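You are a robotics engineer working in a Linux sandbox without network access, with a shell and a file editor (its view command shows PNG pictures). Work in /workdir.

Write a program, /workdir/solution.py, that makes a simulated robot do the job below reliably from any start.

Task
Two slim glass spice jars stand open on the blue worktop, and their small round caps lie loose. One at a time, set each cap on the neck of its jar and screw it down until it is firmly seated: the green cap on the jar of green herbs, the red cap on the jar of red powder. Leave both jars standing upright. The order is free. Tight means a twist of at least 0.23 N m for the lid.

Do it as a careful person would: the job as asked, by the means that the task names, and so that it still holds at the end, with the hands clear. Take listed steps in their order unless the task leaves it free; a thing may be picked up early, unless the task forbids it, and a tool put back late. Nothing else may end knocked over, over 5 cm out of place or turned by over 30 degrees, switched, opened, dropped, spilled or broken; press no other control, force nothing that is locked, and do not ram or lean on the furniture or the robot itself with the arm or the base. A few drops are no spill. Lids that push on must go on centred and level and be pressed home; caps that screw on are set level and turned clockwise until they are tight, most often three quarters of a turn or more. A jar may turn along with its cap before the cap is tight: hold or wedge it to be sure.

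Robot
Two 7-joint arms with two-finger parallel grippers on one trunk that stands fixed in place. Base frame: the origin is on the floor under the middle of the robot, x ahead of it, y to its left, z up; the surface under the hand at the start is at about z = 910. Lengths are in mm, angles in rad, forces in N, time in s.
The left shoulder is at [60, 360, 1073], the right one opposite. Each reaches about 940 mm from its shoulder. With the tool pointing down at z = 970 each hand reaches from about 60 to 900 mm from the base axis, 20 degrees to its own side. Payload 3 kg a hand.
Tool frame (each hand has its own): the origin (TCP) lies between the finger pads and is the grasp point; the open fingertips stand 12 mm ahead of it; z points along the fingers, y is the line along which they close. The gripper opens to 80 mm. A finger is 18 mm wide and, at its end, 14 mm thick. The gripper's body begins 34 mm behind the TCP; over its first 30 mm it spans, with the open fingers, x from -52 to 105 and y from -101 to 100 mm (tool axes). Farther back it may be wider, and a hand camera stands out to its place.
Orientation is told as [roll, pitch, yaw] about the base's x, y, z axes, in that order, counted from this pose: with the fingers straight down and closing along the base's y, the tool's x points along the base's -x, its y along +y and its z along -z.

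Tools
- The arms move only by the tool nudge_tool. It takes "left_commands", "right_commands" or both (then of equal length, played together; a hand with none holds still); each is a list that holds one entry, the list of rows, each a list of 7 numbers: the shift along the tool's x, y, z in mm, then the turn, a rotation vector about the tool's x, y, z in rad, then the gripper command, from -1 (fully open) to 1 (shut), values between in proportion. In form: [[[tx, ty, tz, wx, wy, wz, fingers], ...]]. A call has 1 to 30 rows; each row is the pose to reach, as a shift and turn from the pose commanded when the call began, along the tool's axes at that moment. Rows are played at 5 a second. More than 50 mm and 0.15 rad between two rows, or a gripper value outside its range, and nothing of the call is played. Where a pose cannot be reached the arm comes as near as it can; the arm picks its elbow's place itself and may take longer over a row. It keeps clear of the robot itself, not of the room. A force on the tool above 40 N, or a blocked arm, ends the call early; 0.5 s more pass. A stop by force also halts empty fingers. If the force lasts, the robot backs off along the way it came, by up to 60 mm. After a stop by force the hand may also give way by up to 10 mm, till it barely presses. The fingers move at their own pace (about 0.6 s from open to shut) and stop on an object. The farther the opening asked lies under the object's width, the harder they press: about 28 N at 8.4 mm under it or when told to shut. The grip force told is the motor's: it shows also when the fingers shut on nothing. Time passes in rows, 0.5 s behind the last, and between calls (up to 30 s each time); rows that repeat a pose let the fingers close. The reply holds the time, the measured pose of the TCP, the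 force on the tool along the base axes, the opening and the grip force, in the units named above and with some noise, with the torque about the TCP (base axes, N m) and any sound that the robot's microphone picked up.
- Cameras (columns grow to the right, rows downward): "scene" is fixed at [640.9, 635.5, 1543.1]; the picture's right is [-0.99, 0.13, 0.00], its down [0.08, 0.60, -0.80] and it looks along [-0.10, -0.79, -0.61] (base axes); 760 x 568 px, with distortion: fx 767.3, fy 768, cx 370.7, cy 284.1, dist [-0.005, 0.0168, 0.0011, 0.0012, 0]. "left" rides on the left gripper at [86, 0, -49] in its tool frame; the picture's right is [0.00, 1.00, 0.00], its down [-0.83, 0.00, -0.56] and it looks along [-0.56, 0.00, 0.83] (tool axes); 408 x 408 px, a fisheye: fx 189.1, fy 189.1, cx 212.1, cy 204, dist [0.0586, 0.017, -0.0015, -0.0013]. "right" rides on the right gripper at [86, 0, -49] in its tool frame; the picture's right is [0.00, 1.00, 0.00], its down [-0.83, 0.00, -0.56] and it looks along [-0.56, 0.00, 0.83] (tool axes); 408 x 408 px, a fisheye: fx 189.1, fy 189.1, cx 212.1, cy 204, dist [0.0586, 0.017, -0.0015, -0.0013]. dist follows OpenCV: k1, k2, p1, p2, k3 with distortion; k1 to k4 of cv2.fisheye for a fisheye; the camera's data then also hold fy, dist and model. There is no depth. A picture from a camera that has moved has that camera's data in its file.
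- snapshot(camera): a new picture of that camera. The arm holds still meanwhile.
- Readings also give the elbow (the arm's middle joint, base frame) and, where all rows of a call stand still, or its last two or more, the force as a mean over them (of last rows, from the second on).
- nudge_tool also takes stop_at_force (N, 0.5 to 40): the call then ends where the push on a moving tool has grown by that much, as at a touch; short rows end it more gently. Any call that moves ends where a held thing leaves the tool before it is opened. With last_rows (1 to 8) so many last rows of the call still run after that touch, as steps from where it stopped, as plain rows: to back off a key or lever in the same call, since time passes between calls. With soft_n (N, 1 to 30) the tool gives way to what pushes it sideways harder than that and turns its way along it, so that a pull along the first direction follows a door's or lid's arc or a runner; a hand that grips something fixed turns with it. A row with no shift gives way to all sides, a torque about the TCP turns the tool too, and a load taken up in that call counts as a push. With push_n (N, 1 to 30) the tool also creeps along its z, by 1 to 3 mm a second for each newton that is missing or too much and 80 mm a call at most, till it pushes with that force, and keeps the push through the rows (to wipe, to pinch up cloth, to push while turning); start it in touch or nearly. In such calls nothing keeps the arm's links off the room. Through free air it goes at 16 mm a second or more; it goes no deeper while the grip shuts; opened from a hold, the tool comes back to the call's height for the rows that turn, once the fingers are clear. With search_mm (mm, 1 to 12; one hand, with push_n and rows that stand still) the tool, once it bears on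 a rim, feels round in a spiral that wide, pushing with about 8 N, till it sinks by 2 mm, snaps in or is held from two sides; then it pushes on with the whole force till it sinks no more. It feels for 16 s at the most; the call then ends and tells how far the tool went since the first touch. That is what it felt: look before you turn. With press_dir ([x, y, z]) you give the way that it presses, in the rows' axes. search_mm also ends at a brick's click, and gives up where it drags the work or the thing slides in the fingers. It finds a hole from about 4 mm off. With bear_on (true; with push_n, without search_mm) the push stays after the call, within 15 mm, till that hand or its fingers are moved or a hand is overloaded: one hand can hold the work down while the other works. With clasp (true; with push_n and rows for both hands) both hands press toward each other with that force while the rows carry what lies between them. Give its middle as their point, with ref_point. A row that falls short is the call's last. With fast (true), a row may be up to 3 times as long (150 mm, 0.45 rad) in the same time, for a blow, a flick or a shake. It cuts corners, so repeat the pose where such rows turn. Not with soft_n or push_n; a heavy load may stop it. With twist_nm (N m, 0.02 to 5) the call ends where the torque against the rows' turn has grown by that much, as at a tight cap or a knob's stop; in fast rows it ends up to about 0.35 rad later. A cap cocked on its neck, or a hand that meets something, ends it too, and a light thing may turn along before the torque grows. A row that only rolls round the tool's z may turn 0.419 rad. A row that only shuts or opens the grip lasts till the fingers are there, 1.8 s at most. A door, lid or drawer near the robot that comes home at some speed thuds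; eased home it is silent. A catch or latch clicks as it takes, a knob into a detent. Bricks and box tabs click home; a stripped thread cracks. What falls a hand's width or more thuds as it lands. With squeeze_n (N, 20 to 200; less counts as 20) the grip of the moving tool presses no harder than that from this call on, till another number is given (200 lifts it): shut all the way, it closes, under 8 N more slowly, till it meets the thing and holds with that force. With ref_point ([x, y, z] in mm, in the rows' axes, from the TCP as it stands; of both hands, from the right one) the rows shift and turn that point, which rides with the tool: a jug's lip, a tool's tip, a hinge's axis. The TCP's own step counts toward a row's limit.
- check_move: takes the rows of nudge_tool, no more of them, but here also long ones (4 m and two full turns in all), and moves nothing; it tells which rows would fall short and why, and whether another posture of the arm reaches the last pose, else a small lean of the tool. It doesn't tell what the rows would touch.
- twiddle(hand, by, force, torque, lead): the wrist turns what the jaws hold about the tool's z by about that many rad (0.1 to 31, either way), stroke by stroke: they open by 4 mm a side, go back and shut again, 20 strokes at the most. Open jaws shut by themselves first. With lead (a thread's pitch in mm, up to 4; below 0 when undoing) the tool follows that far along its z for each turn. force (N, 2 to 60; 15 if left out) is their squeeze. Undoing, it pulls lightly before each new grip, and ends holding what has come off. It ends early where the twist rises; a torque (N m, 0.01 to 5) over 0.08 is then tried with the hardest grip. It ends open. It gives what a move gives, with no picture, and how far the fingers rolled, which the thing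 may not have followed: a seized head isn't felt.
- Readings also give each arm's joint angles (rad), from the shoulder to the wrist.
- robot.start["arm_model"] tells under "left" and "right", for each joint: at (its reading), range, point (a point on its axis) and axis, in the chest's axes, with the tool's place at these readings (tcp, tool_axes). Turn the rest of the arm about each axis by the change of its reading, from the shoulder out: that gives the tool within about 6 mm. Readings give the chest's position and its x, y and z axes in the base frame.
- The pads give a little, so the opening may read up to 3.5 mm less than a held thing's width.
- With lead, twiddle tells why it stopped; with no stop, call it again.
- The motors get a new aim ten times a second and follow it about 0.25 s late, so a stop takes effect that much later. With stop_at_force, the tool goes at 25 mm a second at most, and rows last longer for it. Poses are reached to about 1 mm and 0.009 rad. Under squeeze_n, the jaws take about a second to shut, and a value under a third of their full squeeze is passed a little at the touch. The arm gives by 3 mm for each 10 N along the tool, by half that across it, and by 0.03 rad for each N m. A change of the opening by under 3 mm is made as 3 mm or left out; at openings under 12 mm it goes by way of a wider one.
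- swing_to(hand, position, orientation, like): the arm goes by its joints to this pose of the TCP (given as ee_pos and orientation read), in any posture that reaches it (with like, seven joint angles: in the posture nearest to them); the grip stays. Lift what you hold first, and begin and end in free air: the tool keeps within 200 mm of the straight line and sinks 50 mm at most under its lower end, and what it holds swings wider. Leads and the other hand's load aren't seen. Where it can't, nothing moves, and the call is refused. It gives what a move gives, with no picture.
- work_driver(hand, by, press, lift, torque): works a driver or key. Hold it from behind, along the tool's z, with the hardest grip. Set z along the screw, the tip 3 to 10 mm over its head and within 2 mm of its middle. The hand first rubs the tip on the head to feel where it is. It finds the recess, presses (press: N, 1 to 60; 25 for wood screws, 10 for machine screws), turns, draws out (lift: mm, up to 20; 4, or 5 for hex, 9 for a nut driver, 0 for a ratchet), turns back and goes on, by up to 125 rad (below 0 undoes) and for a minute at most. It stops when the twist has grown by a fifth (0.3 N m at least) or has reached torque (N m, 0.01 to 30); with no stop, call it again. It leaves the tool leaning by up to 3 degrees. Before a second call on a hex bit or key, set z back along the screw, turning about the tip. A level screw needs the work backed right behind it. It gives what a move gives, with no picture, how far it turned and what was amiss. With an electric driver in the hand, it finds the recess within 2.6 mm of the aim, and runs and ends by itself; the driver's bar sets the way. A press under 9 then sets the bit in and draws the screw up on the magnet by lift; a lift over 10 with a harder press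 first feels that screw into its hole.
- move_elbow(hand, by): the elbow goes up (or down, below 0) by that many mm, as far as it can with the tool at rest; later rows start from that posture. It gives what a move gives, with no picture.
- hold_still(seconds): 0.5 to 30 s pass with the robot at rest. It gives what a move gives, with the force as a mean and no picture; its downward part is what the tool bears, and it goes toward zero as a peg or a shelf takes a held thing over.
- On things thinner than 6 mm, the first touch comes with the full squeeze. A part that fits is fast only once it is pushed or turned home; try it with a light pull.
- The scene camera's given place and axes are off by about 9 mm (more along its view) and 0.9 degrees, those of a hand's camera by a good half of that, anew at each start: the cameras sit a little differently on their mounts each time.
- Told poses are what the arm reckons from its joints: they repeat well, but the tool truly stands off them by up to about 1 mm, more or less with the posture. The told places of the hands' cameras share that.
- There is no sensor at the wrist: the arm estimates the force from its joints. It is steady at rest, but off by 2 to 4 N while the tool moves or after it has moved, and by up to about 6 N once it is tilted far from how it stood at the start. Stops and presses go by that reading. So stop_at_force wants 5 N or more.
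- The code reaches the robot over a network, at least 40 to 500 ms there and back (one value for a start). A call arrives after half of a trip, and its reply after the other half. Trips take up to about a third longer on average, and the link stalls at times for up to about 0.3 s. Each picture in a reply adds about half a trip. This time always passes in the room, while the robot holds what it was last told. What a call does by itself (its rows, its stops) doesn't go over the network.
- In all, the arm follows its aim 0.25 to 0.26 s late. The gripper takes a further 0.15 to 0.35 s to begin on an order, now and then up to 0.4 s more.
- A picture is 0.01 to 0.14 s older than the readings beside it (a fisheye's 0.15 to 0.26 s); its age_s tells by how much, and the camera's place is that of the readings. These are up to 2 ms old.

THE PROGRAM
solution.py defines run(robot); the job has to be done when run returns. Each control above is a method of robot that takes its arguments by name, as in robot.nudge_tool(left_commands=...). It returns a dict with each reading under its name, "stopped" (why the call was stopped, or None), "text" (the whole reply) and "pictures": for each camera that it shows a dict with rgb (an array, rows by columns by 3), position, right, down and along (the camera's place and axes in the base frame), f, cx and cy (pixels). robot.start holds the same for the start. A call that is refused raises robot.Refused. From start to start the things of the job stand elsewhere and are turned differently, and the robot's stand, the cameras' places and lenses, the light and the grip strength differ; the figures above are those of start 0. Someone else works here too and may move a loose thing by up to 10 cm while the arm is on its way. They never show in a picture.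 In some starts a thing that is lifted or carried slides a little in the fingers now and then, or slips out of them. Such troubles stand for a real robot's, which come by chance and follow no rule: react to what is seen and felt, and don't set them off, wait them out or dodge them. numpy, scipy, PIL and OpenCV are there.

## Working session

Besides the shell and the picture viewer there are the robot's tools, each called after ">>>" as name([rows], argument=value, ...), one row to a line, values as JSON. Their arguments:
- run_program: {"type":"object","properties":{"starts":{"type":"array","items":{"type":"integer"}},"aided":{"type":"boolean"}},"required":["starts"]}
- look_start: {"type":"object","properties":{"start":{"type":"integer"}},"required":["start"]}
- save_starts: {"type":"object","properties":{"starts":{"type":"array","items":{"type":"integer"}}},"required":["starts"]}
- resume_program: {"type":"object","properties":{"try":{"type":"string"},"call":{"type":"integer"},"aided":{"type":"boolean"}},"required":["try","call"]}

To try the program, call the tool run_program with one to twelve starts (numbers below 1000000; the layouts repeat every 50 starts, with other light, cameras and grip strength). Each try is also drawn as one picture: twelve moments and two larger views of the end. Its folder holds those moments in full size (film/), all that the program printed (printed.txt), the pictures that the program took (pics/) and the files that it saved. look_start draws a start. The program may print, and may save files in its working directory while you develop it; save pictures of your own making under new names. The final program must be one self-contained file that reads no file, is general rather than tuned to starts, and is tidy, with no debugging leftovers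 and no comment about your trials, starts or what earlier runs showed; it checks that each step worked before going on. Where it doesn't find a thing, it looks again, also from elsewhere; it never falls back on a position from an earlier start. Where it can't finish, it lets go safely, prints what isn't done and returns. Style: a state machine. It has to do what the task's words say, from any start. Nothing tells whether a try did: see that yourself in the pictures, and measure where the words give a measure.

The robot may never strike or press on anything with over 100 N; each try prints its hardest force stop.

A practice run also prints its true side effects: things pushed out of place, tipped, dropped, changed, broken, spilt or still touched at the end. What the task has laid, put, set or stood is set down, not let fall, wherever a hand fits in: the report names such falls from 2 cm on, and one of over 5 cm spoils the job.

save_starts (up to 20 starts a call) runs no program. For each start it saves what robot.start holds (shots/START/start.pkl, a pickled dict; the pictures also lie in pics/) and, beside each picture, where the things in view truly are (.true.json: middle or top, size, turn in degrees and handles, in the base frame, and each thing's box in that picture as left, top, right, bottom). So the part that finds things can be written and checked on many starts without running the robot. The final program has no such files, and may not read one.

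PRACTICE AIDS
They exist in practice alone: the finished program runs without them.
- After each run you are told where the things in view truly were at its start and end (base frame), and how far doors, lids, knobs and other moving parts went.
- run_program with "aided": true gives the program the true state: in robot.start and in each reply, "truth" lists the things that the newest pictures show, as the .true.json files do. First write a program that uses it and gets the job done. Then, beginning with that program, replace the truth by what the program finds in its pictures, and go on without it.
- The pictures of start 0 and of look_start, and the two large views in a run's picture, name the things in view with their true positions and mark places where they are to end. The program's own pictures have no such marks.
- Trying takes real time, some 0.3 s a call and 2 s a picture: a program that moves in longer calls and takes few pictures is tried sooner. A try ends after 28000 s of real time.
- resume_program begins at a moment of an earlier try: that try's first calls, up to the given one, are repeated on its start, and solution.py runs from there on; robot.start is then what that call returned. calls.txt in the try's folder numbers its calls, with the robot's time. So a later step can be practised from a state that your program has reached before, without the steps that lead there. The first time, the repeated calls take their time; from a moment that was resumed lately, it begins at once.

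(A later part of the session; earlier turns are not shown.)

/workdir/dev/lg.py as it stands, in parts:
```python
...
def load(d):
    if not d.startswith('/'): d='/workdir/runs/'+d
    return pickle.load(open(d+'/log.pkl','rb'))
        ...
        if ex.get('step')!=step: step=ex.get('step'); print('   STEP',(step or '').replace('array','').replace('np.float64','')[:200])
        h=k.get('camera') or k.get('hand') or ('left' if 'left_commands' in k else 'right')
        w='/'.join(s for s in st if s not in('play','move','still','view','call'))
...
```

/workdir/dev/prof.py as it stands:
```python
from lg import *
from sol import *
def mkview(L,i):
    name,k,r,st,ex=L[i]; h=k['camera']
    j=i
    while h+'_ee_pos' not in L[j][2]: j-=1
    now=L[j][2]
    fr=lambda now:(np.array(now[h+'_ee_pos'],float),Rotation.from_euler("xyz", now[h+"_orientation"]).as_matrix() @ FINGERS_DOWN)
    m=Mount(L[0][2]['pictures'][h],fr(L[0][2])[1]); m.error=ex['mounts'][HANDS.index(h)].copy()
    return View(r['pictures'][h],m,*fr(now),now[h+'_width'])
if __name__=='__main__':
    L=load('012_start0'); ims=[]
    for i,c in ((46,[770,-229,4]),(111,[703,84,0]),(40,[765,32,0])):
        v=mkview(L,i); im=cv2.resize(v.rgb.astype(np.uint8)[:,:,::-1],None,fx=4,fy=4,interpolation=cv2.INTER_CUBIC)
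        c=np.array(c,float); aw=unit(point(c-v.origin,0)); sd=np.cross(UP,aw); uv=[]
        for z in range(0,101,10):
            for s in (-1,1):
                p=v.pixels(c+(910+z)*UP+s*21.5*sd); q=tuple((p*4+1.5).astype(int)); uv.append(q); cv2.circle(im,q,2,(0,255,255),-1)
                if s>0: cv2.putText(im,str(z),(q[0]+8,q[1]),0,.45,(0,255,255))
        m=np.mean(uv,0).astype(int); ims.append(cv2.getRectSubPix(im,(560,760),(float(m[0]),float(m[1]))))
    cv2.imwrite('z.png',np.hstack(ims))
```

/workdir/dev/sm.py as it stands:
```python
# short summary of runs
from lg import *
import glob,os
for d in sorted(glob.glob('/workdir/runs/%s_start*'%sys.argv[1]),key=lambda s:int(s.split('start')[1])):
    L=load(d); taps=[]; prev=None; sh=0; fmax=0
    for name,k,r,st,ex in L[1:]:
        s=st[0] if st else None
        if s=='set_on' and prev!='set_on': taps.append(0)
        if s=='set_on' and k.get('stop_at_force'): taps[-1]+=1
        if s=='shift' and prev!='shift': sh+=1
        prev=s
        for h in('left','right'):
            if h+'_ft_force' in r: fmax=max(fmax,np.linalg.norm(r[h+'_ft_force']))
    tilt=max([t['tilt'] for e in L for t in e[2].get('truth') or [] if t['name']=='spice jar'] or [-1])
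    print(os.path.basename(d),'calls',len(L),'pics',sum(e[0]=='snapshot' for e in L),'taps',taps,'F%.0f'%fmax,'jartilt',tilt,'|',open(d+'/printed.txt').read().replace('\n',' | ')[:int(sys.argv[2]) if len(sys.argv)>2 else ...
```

View /workdir/runs/043_start107/film.png

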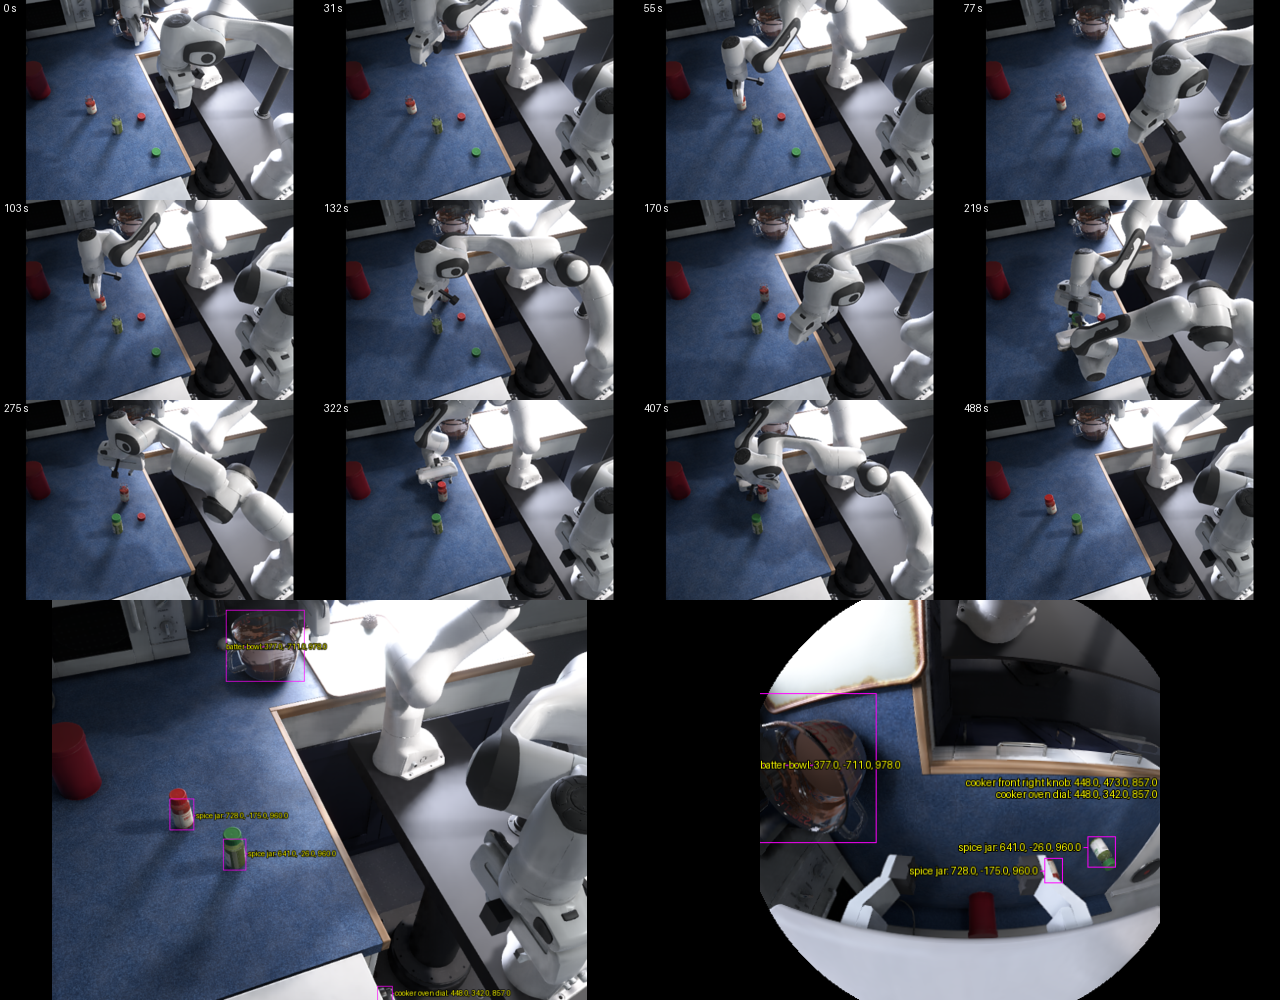

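```bash
cd /workdir/dev && python sm.py 043 ; cat u8.py; python lg.py 043_start107 159 168 | cut -c1-220
```

```text
043_start100 calls 256 pics 62 taps [5, 1] F7 jartilt -1 | 
043_start103 calls 147 pics 24 taps [1, 1] F7 jartilt -1 | 
043_start104 calls 229 pics 52 taps [2, 3] F8 jartilt -1 | 
043_start105 calls 256 pics 56 taps [4, 4] F8 jartilt -1 | 
043_start106 calls 216 pics 48 taps [1, 3] F8 jartilt -1 | 
043_start107 calls 253 pics 62 taps [1, 1] F11 jartilt -1 | 
043_start133 calls 147 pics 24 taps [1, 1] F9 jartilt -1 | 
043_start135 calls 179 pics 30 taps [5, 1] F8 jartilt -1 | 
043_start136 calls 157 pics 24 taps [4, 1] F7 jartilt -1 | 
043_start137 calls 238 pics 56 taps [1, 2] F9 jartilt -1 | 
043_start138 calls 257 pics 55 taps [4, 4] F7 jartilt -1 | 
043_start139 calls 171 pics 30 taps [1, 2] F7 jartilt -1 | 
from prof import *
# outline fit of a thing in given views, with the edges found
L=load(sys.argv[1]); thing=Thing(*sys.argv[2].split(',')); ims=[]
for i in map(int,sys.argv[3:]):
    v=mkview(L,i); p=L[i][4]['places'][tuple(thing)]
    f=v.fit(thing,p,9.); f2=f and v.fit(thing,f.place,4.)
    c=point(p if f is None else f.place,0.); pts,nrm=v.outline(thing.kind,c); off,clear=v.edges(thing,pts,nrm,3.5)
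    print(i,p,f and (f.place.round(1),f.clean),f2 and (f2.place.round(1),f2.clean),'clear %.2f'%(clear>0).mean(),'off',np.median(off[clear>0]).round(1),'mount',L[i][4]['mounts'][HANDS.index(L[i][1]['camera'])][:3])
    K=5; im=cv2.resize(v.rgb.astype(np.uint8)[:,:,::-1],None,fx=K,fy=K,interpolation=cv2.INTER_CUBIC); im=cv2.convertScaleAbs(im,alpha=1.6)
    for a,b,cl in zip(v.pixels(pts),v.pixels(pts+off[:,None]*nrm),clear):
        cv2.circle(im,tuple((a*K+2).astype(int)),1,(0,255,255),-1); cv2.circle(im,tuple((b*K+2).astype(int)),2,(0,255,0) if cl>.5 else (255,128,0) if cl else (255,0,255),-1)
    m=v.pixels(point(p,TABLE+40))*K; a=cv2.getRectSubPix(im,(400,400),tuple(map(float,m)))
    b=cv2.getRectSubPix(cv2.resize((np.dstack([v.blue,0*v.blue,v.tint[thing]])*255).astype(np.uint8),None,fx=K,fy=K),(400,400),tuple(map(float,m)))
    ims.append(np.vstack([a,b]))
cv2.imwrite('z.png',np.hstack(ims))
   STEP Capping(colour='red', hand='left', grip=Pose(pads=([518.95337588, -62.78403611, 920.        ]), facing=(1.0471975511965979), lean=0.0), holder='right', bearing=(1.5707963267948966))
159 hold_jar/park/travel/height l t306 [ 560.1 -199.9 1063.3] F [ 0. -1.  1.] w 59.8   
160 hold_jar/park/travel/go l t308 [ 443.1  113.9 1133.3] F [-0. -1.  0.] w 59.8   
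161 hold_jar/park/travel/go l t311 [ 329.7  429.8 1205.2] F [-0. -0.  1.] w 59.8   
162 hold_jar/swing r t314 [ 559.5 -259.9 1170.3] F [2. 0. 0.] w 60.2   
163 hold_jar/go r t315 [ 560.4 -260.5 1100.8] F [ 2.  0. -0.] w 80.1   
164 hold_jar/look PIC r 
165 hold_jar/go r t322 [ 559.4 -260.3  965.8] F [ 1. -1. -0.] w 80.1   
166 hold_jar/confirm/look PIC r 
167 recover/clear_hands/height r t323 [ 560.2 -260.8 1100.6] F [ 0.  2. -0.] w 80.1   
```

```bash
cd /workdir/dev && python u8.py 043_start107 jar,red 164 166 189 191
```

```text
164 [ 559.8 -200.6] (array([ 568.9, -206.7]), np.True_) (array([ 568.9, -206.7]), np.True_) clear 1.00 off 0.1 mount [ 3.8  1.9 -6.7]
166 [ 559.8 -200.6] (array([ 568.6, -208.2]), np.True_) (array([ 568.6, -208.2]), np.True_) clear 1.00 off -0.4 mount [ 3.8  1.9 -6.7]Traceback (most recent call last):
  File "/workdir/dev/u8.py", line 5, in <module>
    v=mkview(L,i); p=L[i][4]['places'][tuple(thing)]
  File "/workdir/dev/prof.py", line 4, in mkview
    name,k,r,st,ex=L[i]; h=k['camera']
                           ~^^^^^^^^^^
KeyError: 'camera'
```

View /workdir/dev/z.png

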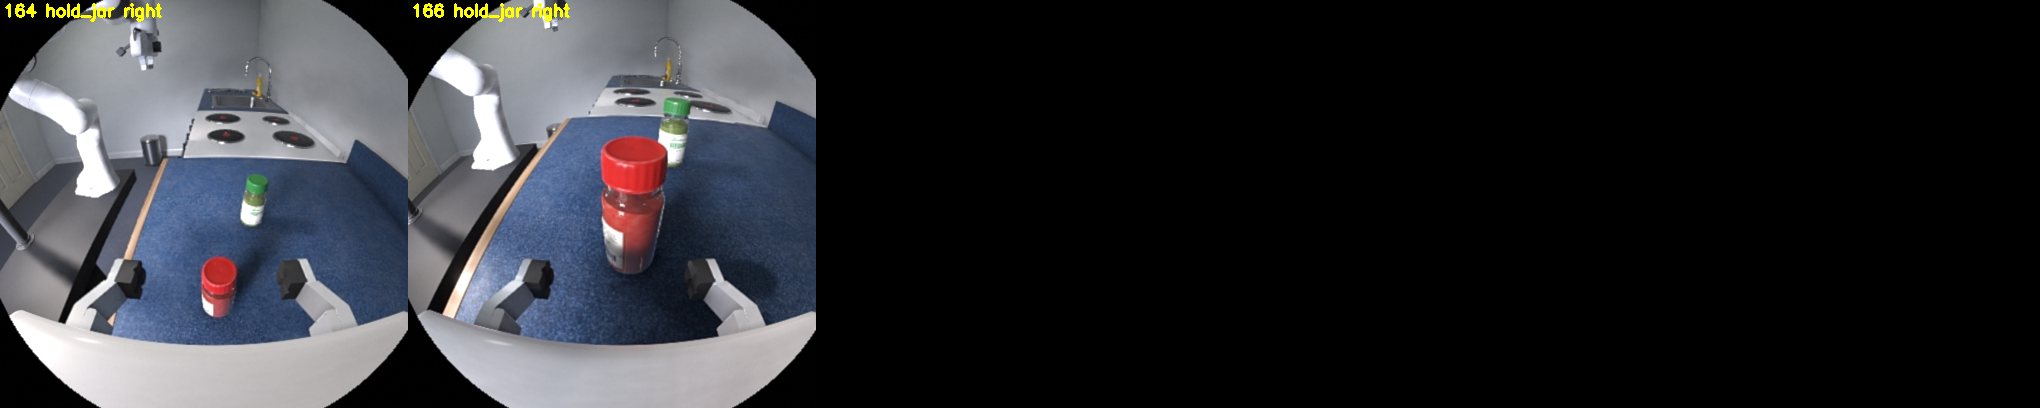

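```bash
cd /workdir/dev && python lg.py 043_start107 139 160 | cut -c1-260; python - <<'EOF'
from lg import *
L=load('043_start107')
for i in range(153,161):
    print(i,L[i][0],{k:v for k,v in L[i][1].items() if 'commands' not in k}, L[i][2]['text'][:900].replace('\n',' ; '))
    print()
for i in (139,150,158,166,184,192,226): print(i,{k:v.round(1) for k,v in L[i][4]['places'].items()},[m.round(4) for m in L[i][4]['mounts']])
EOF
```

```text
   STEP Capping(colour='red', hand='left', grip=Pose(pads=([518.95337588, -62.78403611, 920.        ]), facing=(1.0471975511965979), lean=0.0), holder='right', bearing=(1.5707963267948966))
139 fetch_cap/pinpoint/two_views/travel/go l t271 [ 560.7 -198.8 1092.1] F [-1. -1.  2.] w 59.8   
140 fetch_cap/pinpoint/two_views/look PIC l 
141 fetch_cap/pinpoint/two_views/travel/go l t275 [ 560.1 -201.2 1092.9] F [-1. -1.  0.] w 59.8   
142 fetch_cap/pinpoint/two_views/look PIC l 
143 fetch_cap/pinpoint/two_views/travel/go l t279 [ 518.9  -62.7 1092.9] F [-1. -0.  1.] w 59.8   
144 fetch_cap/pinpoint/two_views/look PIC l 
145 fetch_cap/pinpoint/two_views/travel/go l t283 [ 518.7  -63.5 1093.3] F [-1. -1. -1.] w 59.8   
146 fetch_cap/pinpoint/two_views/look PIC l 
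147 fetch_cap/take/go l t290 [519.4 -63.1 956.9] F [-2. -1. -0.] w 59.8   
148 fetch_cap/take/look PIC l 
149 fetch_cap/take/go l t292 [519.1 -62.5 935.1] F [-1. -1.  2.] w 59.8   
150 fetch_cap/take/go l t293 [519.2 -62.6 923.3] F [-1. -1.  0.] w 59.8   
151 fetch_cap/take/grip/fingers l t295 [519.3 -62.5 923.6] F [ 0. -2.  0.] w 38.1   
152 fetch_cap/height l t296 [ 519.2  -62.1 1043.4] F [ 1. -3. -0.] w 38.1   
153 fetch_cap/go l t298 [ 559.7 -200.1 1043.8] F [-0. -1.  1.] w 37.8   
154 fetch_cap/confirm/look PIC l 
155 set_on/go l t299 [ 560.6 -200.5 1032. ] F [ 1. -1. -0.] w 37.8   
156 set_on/go l t300 [ 559.6 -200.4 1031.7] F [ 0. -1. -1.] w 37.8   
157 set_on/height l t303 [ 559.9 -200.3 1013.8] F [-1.  0.  0.] w 37.8 row 11 (left hand): touch as   
158 set_on/fingers l t304 [ 559.9 -200.3 1013.8] F [-2.  0. -1.] w 59.8   
159 hold_jar/park/travel/height l t306 [ 560.1 -199.9 1063.3] F [ 0. -1.  1.] w 59.8   
153 nudge_tool {} time: 297.6 ; left_ee_pos: [559.7, -200.1, 1043.8] ; left_orientation: [-0.004, -0.003, -2.096] ; left_ft_force: [-0.4, -0.8, 0.6] ; left_torque: [0.14, 0.07, 0.09] ; left_width: 37.8 ; left_grip_force: 33.3 ; left_joint angles: [0.473, 0.808, 0.635, 1.061, -0.447, 1.4, -1.07] ; left_elbow: [282.1, 191.0, 1243.0] ; right_ee_pos: [331.1, -430.5, 1204.5] ; right_orientation: [0.0, 0.0, 0.002] ; right_ft_force: [-1.6, -1.1, 0.1] ; right_torque: [0.03, -0.17, 0.0] ; right_width: 60.2 ; right_grip_force: 0.0 ; right_joint angles: [-0.021, -0.902, -0.148, 2.477, -0.117, 1.56, -0.115] ; right_elbow: [-138.0, -367.9, 1333.0] ; left joints allow a turn about the tool's z of: [2.618, -3.316] ; chest position: [-0.1, 0.2, 1073.1] ; chest axes: [[1.0, 0.0, 0.0001], [0.0, 1.0, -0.0002], [-0.0001, 0.0002, 1.0]]

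154 snapshot {'camera': 'left'} taken

155 nudge_tool {} time: 299.2 ; left_ee_pos: [560.6, -200.5, 1032.0] ; left_orientation: [-0.002, -0.005, -2.096] ; left_ft_force: [0.6, -0.7, -0.1] ; left_torque: [0.35, -0.06, 0.12] ; left_width: 37.8 ; left_grip_force: 32.6 ; left_joint angles: [0.468, 0.813, 0.632, 1.084, -0.449, 1.372, -1.066] ; left_elbow: [284.0, 192.2, 1242.0] ; right_ee_pos: [331.2, -431.0, 1204.3] ; right_orientation: [0.0, 0.0, 0.002] ; right_ft_force: [-2.1, -1.0, -0.3] ; right_torque: [0.05, -0.26, -0.01] ; right_width: 60.2 ; right_grip_force: 0.1 ; right_joint angles: [-0.021, -0.902, -0.15, 2.477, -0.117, 1.56, -0.117] ; right_elbow: [-137.0, -368.0, 1333.1] ; left joints allow a turn about the tool's z of: [2.618, -3.316] ; chest position: [0.0, -0.0, 1073.1] ; chest axes: [[1.0, 0.0, 0.0001], [0.0, 1.0, 0.0], [-0.0001, 0.0, 1.0]]

156 nudge_tool {} time: 300.1 ; left_ee_pos: [559.6, -200.4, 1031.7] ; left_orientation: [0.005, 0.005, -2.096] ; left_ft_force: [0.4, -0.6, -1.3] ; left_torque: [0.06, 0.16, 0.11] ; left_width: 37.8 ; left_grip_force: 33.4 ; left_joint angles: [0.469, 0.805, 0.628, 1.098, -0.456, 1.365, -1.059] ; left_elbow: [281.9, 193.0, 1244.0] ; right_ee_pos: [331.2, -431.0, 1204.3] ; right_orientation: [0.0, 0.0, 0.002] ; right_ft_force: [-1.8, -0.8, -0.5] ; right_torque: [0.01, -0.21, -0.01] ; right_width: 60.2 ; right_grip_force: 0.2 ; right_joint angles: [-0.021, -0.902, -0.15, 2.477, -0.117, 1.56, -0.117] ; right_elbow: [-137.0, -368.0, 1333.1] ; left joints allow a turn about the tool's z of: [2.618, -3.316] ; chest position: [0.0, -0.0, 1073.1] ; chest axes: [[1.0, 0.0, 0.0], [0.0, 1.0, 0.0], [0.0, 0.0, 1.0]]

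157 nudge_tool {'stop_at_force': 5} time: 303.1 ; left_ee_pos: [559.9, -200.3, 1013.8] ; left_orientation: [0.005, 0.005, -2.096] ; left_ft_force: [-0.7, 0.0, 0.1] ; left_torque: [-0.07, -0.04, 0.1] ; left_width: 37.8 ; left_grip_force: 32.9 ; left_joint angles: [0.464, 0.813, 0.623, 1.131, -0.459, 1.325, -1.054] ; left_elbow: [285.0, 193.9, 1241.1] ; right_ee_pos: [331.2, -431.0, 1204.3] ; right_orientation: [0.0, 0.0, 0.002] ; right_ft_force: [-1.8, -0.8, -0.5] ; right_torque: [0.0, -0.21, -0.02] ; right_width: 60.2 ; right_grip_force: 0.0 ; right_joint angles: [-0.021, -0.902, -0.15, 2.477, -0.117, 1.56, -0.117] ; right_elbow: [-137.0, -368.0, 1333.1] ; left joints allow a turn about the tool's z of: [2.793, -3.316] ; chest position: [0.0, -0.0, 1073.1] ; chest axes: [[1.0, 0.0, 0.0], [0.0, 1.0, 0.0], [0.0, 0.0, 1.0]] ; stopped in row 11 (left hand): the force on the tool changed by as much as was asked; the commanded pose now lies on the row's line, as far a

158 nudge_tool {} time: 304.4 ; left_ee_pos: [559.9, -200.3, 1013.8] ; left_orientation: [0.005, 0.005, -2.096] ; left_ft_force: [-1.8, 0.0, -0.6] ; left_mean force: [-1.38, 0.05, -0.56] ; left_torque: [-0.06, -0.18, 0.12] ; left_width: 59.8 ; left_grip_force: 0.2 ; left_joint angles: [0.464, 0.813, 0.623, 1.131, -0.461, 1.325, -1.054] ; left_elbow: [285.0, 193.9, 1241.1] ; right_ee_pos: [331.2, -431.0, 1204.3] ; right_orientation: [0.0, 0.0, 0.002] ; right_ft_force: [-1.9, -0.8, -0.5] ; right_mean force: [-1.85, -0.82, -0.54] ; right_torque: [0.02, -0.2, -0.01] ; right_width: 60.2 ; right_grip_force: 0.0 ; right_joint angles: [-0.021, -0.902, -0.15, 2.477, -0.117, 1.56, -0.117] ; right_elbow: [-137.0, -368.0, 1333.1] ; left joints allow a turn about the tool's z of: [2.793, -3.316] ; chest position: [0.0, -0.0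, 1073.1] ; chest axes: [[1.0, 0.0, 0.0], [0.0, 1.0, 0.0], [0.0, 0.0, 1.0]]

159 nudge_tool {} time: 305.5 ; left_ee_pos: [560.1, -199.9, 1063.3] ; left_orientation: [-0.005, 0.003, -2.096] ; left_ft_force: [0.1, -1.1, 0.6] ; left_torque: [0.07, -0.01, -0.03] ; left_width: 59.8 ; left_grip_force: 0.0 ; left_joint angles: [0.496, 0.806, 0.625, 1.002, -0.44, 1.456, -1.08] ; left_elbow: [278.1, 187.0, 1243.2] ; right_ee_pos: [331.3, -431.1, 1204.2] ; right_orientation: [0.0, 0.0, 0.002] ; right_ft_force: [-1.7, -0.8, -0.6] ; right_torque: [0.01, -0.16, 0.01] ; right_width: 60.2 ; right_grip_force: 0.0 ; right_joint angles: [-0.021, -0.902, -0.148, 2.477, -0.117, 1.56, -0.115] ; right_elbow: [-137.0, -368.0, 1333.1] ; left joints allow a turn about the tool's z of: [2.618, -3.316] ; chest position: [0.1, -0.1, 1073.1] ; chest axes: [[1.0, 0.0, -0.0001], [0.0, 1.0, 0.0001], [0.0001, -0.0001, 1.0]]

160 nudge_tool {} time: 308.4 ; left_ee_pos: [443.1, 113.9, 1133.3] ; left_orientation: [0.0, -0.002, -1.042] ; left_ft_force: [-0.5, -0.7, 0.0] ; left_torque: [0.22, -0.04, 0.05] ; left_width: 59.8 ; left_grip_force: 0.1 ; left_joint angles: [0.021, -0.367, 0.49, 2.25, 0.182, 1.223, -0.62] ; left_elbow: [14.1, 321.9, 1393.9] ; right_ee_pos: [331.2, -430.6, 1204.3] ; right_orientation: [0.0, 0.0, 0.003] ; right_ft_force: [-2.2, 0.8, 0.5] ; right_torque: [-0.13, -0.28, 0.07] ; right_width: 60.2 ; right_grip_force: 0.2 ; right_joint angles: [-0.021, -0.901, -0.148, 2.477, -0.115, 1.56, -0.115] ; right_elbow: [-137.0, -368.0, 1333.1] ; left joints allow a turn about the tool's z of: [3.142, -3.316] ; chest position: [-0.1, 0.1, 1073.1] ; chest axes: [[1.0, 0.0001, 0.0001], [-0.0001, 1.0, 0.0], [-0.0001, 0.0, 1.0]]

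139 {('cap', 'red'): array([519. , -62.8]), ('jar', 'green'): array([640.9, -27.8]), ('jar', 'red'): array([ 560.2, -200.9])} [array([ 1.8, -1.4, -4.3,  0. ,  0. , -0. ]), array([ 3.7,  1.8, -6.7,  0. , -0. ,  0. ])]
150 {('cap', 'red'): array([518.9, -62.7]), ('jar', 'green'): array([640.9, -27.8]), ('jar', 'red'): array([ 559.8, -200.6])} [array([ 1.2, -1. , -4.6,  0. ,  0. , -0. ]), array([ 3.8,  1.9, -6.7,  0. , -0. ,  0. ])]
158 {('jar', 'green'): array([640.9, -27.8]), ('jar', 'red'): array([ 559.8, -200.6])} [array([ 1.2, -1. , -4.6,  0. ,  0. , -0. ]), array([ 3.8,  1.9, -6.7,  0. , -0. ,  0. ])]
166 {('jar', 'green'): array([640.9, -27.8]), ('jar', 'red'): array([ 559.8, -200.6])} [array([ 1.2, -1. , -4.6,  0. ,  0. , -0. ]), array([ 3.8,  1.9, -6.7,  0. , -0. ,  0. ])]
184 {('jar', 'green'): array([639.4, -26.6]), ('jar', 'red'): array([ 568. , -203.6])} [array([ 1.2, -1.1, -4.5,  0. ,  0. ,  0. ]), array([ 3.7,  1.7, -6.7,  0. , -0. ,  0. ])]
192 {('jar', 'green'): array([639.4, -26.6]), ('jar', 'red'): array([ 568. , -203.6])} [array([ 1.2, -1.1, -4.5,  0. ,  0. ,  0. ]), array([ 3.7,  1.7, -6.7,  0. , -0. ,  0. ])]
226 {('jar', 'green'): array([639.4, -26.6]), ('jar', 'red'): array([ 567.9, -203.6])} [array([ 1.2, -1.1, -4.5,  0. ,  0. ,  0. ]), array([ 3.7,  1.7, -6.7,  0. , -0. ,  0. ])]
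```

View /workdir/dev/z.png

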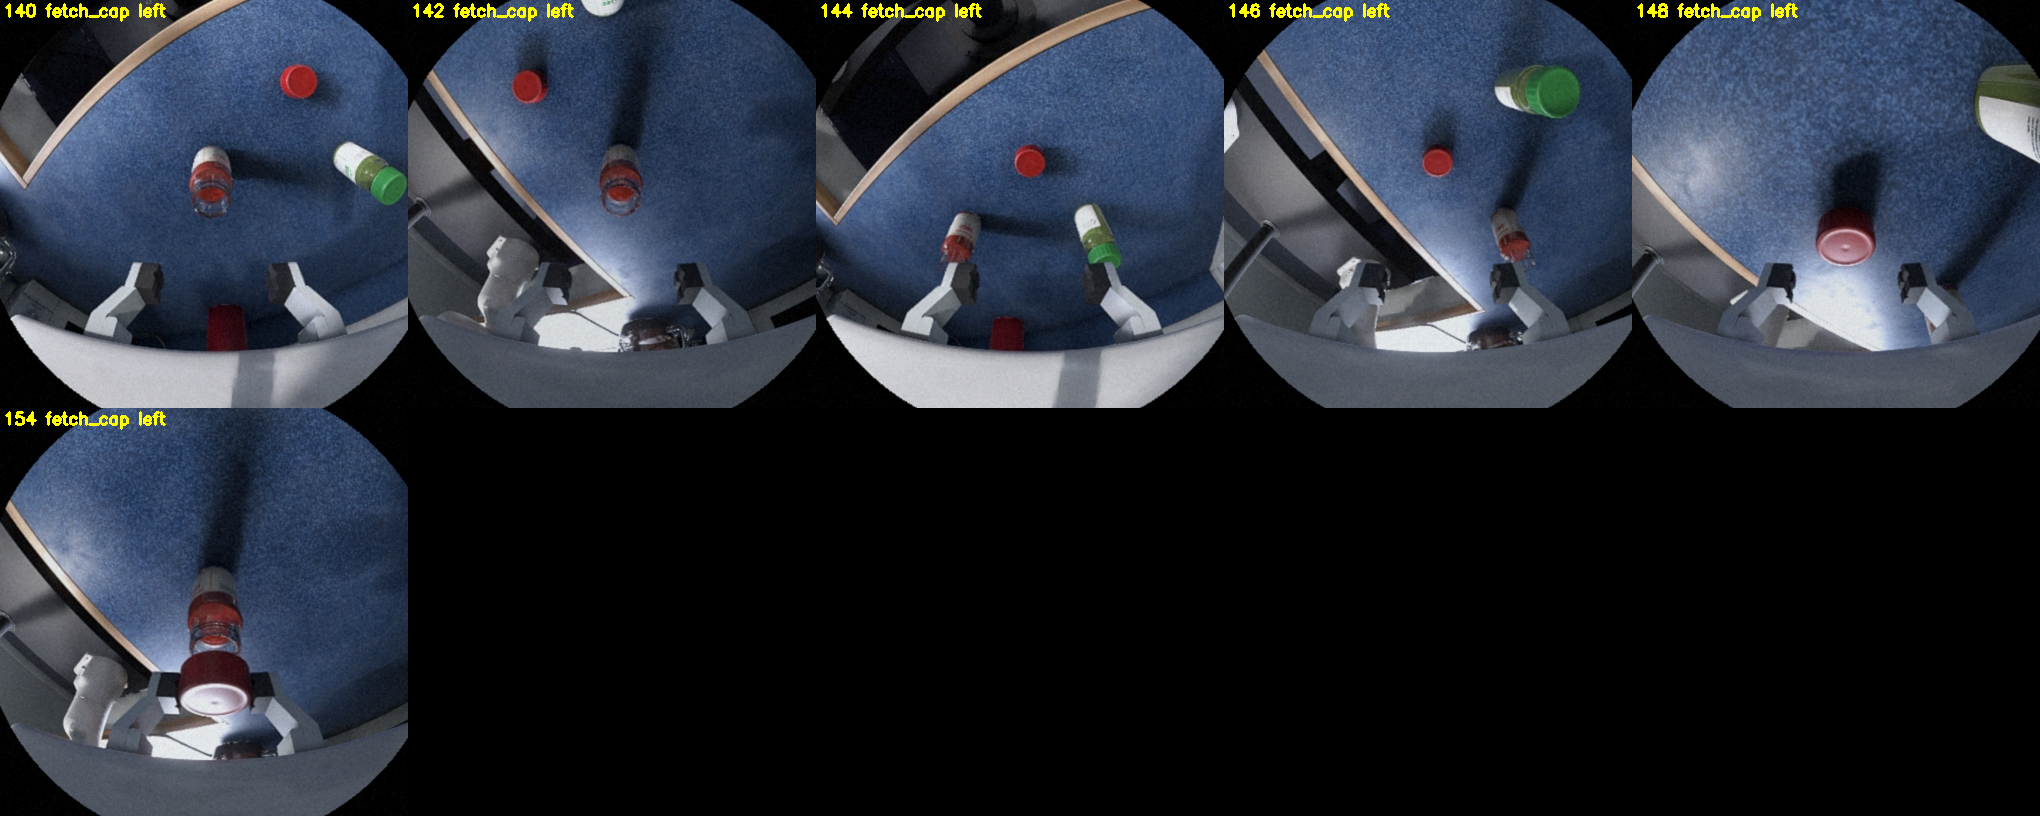

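```bash
cd /workdir/dev && cat lg.py prof.py | head -70; ls ../runs/*/log.pkl | wc -l; du -sh ../runs; df -h /workdir | tail -1
```

```text
import pickle,sys,numpy as np,cv2
np.set_printoptions(precision=1,suppress=True,linewidth=220)
def load(d):
    if not d.startswith('/'): d='/workdir/runs/'+d
    return pickle.load(open(d+'/log.pkl','rb'))
def truth(r): return [(t['name'][:3],t['centre'],t.get('tilt')) for t in r.get('truth') or [] if t['name'] in('lid','spice jar')]
if __name__=='__main__':
    L=load(sys.argv[1]); a=int(sys.argv[2]) if len(sys.argv)>2 else 0; b=int(sys.argv[3]) if len(sys.argv)>3 else 9999
    seen=[]; step=None; n=0; ims=[]
    for i,(name,k,r,st,ex) in enumerate(L):
        new=[t for t in truth(r) if not any(t[0]==s[0] and np.abs(np.array(t[1])-s[1]).max()<.5 and t[2]==s[2] for s in seen)]
        seen=[s for s in seen if not any(t[0]==s[0] and np.abs(np.array(t[1])-s[1]).max()<20 for t in new)]+new
        if not a<=i<b: continue
        if ex.get('step')!=step: step=ex.get('step'); print('   STEP',(step or '').replace('array','').replace('np.float64','')[:200])
        h=k.get('camera') or k.get('hand') or ('left' if 'left_commands' in k else 'right')
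        w='/'.join(s for s in st if s not in('play','move','still','view','call'))
        tr=' '.join(f'{t[0]}{[int(v) for v in t[1]]}{"/%d"%t[2] if t[2] else ""}' for t in new).replace(', ',',')
        if name=='snapshot':
            print(i,w,'PIC',h[0],tr); im=r['pictures'][h]['rgb'][:,:,::-1].copy(); cv2.putText(im,f'{i} {st[0]} {h}',(3,16),0,.55,(0,255,255),2); ims.append(im)
        elif name!='start':
            print(i,w,h[0],f"t{r['time']:.0f}",np.array(r[h+'_ee_pos']),'F',np.array(r[h+'_ft_force']).round(),'w',r[h+'_width'],(r['stopped'] or '')[:75].replace('stopped in ','').replace('the force on the tool changed by as much','touch'),tr,[l[:80] for l in r['text'].split('\n') if not l.startswith(('left','right','chest','time','stopped','stops so'))] or '')
        else: print(tr)
    ims=ims[:20]
    if ims:
        while len(ims)%5: ims.append(ims[0]*0)
        cv2.imwrite('/workdir/dev/z.png',np.vstack([np.hstack(ims[i:i+5]) for i in range(0,len(ims),5)]))
from lg import *
from sol import *
def mkview(L,i):
    name,k,r,st,ex=L[i]; h=k['camera']
    j=i
    while h+'_ee_pos' not in L[j][2]: j-=1
    now=L[j][2]
    fr=lambda now:(np.array(now[h+'_ee_pos'],float),Rotation.from_euler("xyz", now[h+"_orientation"]).as_matrix() @ FINGERS_DOWN)
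    m=Mount(L[0][2]['pictures'][h],fr(L[0][2])[1]); m.error=ex['mounts'][HANDS.index(h)].copy()
    return View(r['pictures'][h],m,*fr(now),now[h+'_width'])
if __name__=='__main__':
    L=load('012_start0'); ims=[]
    for i,c in ((46,[770,-229,4]),(111,[703,84,0]),(40,[765,32,0])):
        v=mkview(L,i); im=cv2.resize(v.rgb.astype(np.uint8)[:,:,::-1],None,fx=4,fy=4,interpolation=cv2.INTER_CUBIC)
        c=np.array(c,float); aw=unit(point(c-v.origin,0)); sd=np.cross(UP,aw); uv=[]
        for z in range(0,101,10):
            for s in (-1,1):
                p=v.pixels(c+(910+z)*UP+s*21.5*sd); q=tuple((p*4+1.5).astype(int)); uv.append(q); cv2.circle(im,q,2,(0,255,255),-1)
                if s>0: cv2.putText(im,str(z),(q[0]+8,q[1]),0,.45,(0,255,255))
        m=np.mean(uv,0).astype(int); ims.append(cv2.getRectSubPix(im,(560,760),(float(m[0]),float(m[1]))))
    cv2.imwrite('z.png',np.hstack(ims))
103
4.4G	../runs
/dev/vda        252G  7.7G   74G  10% /
```

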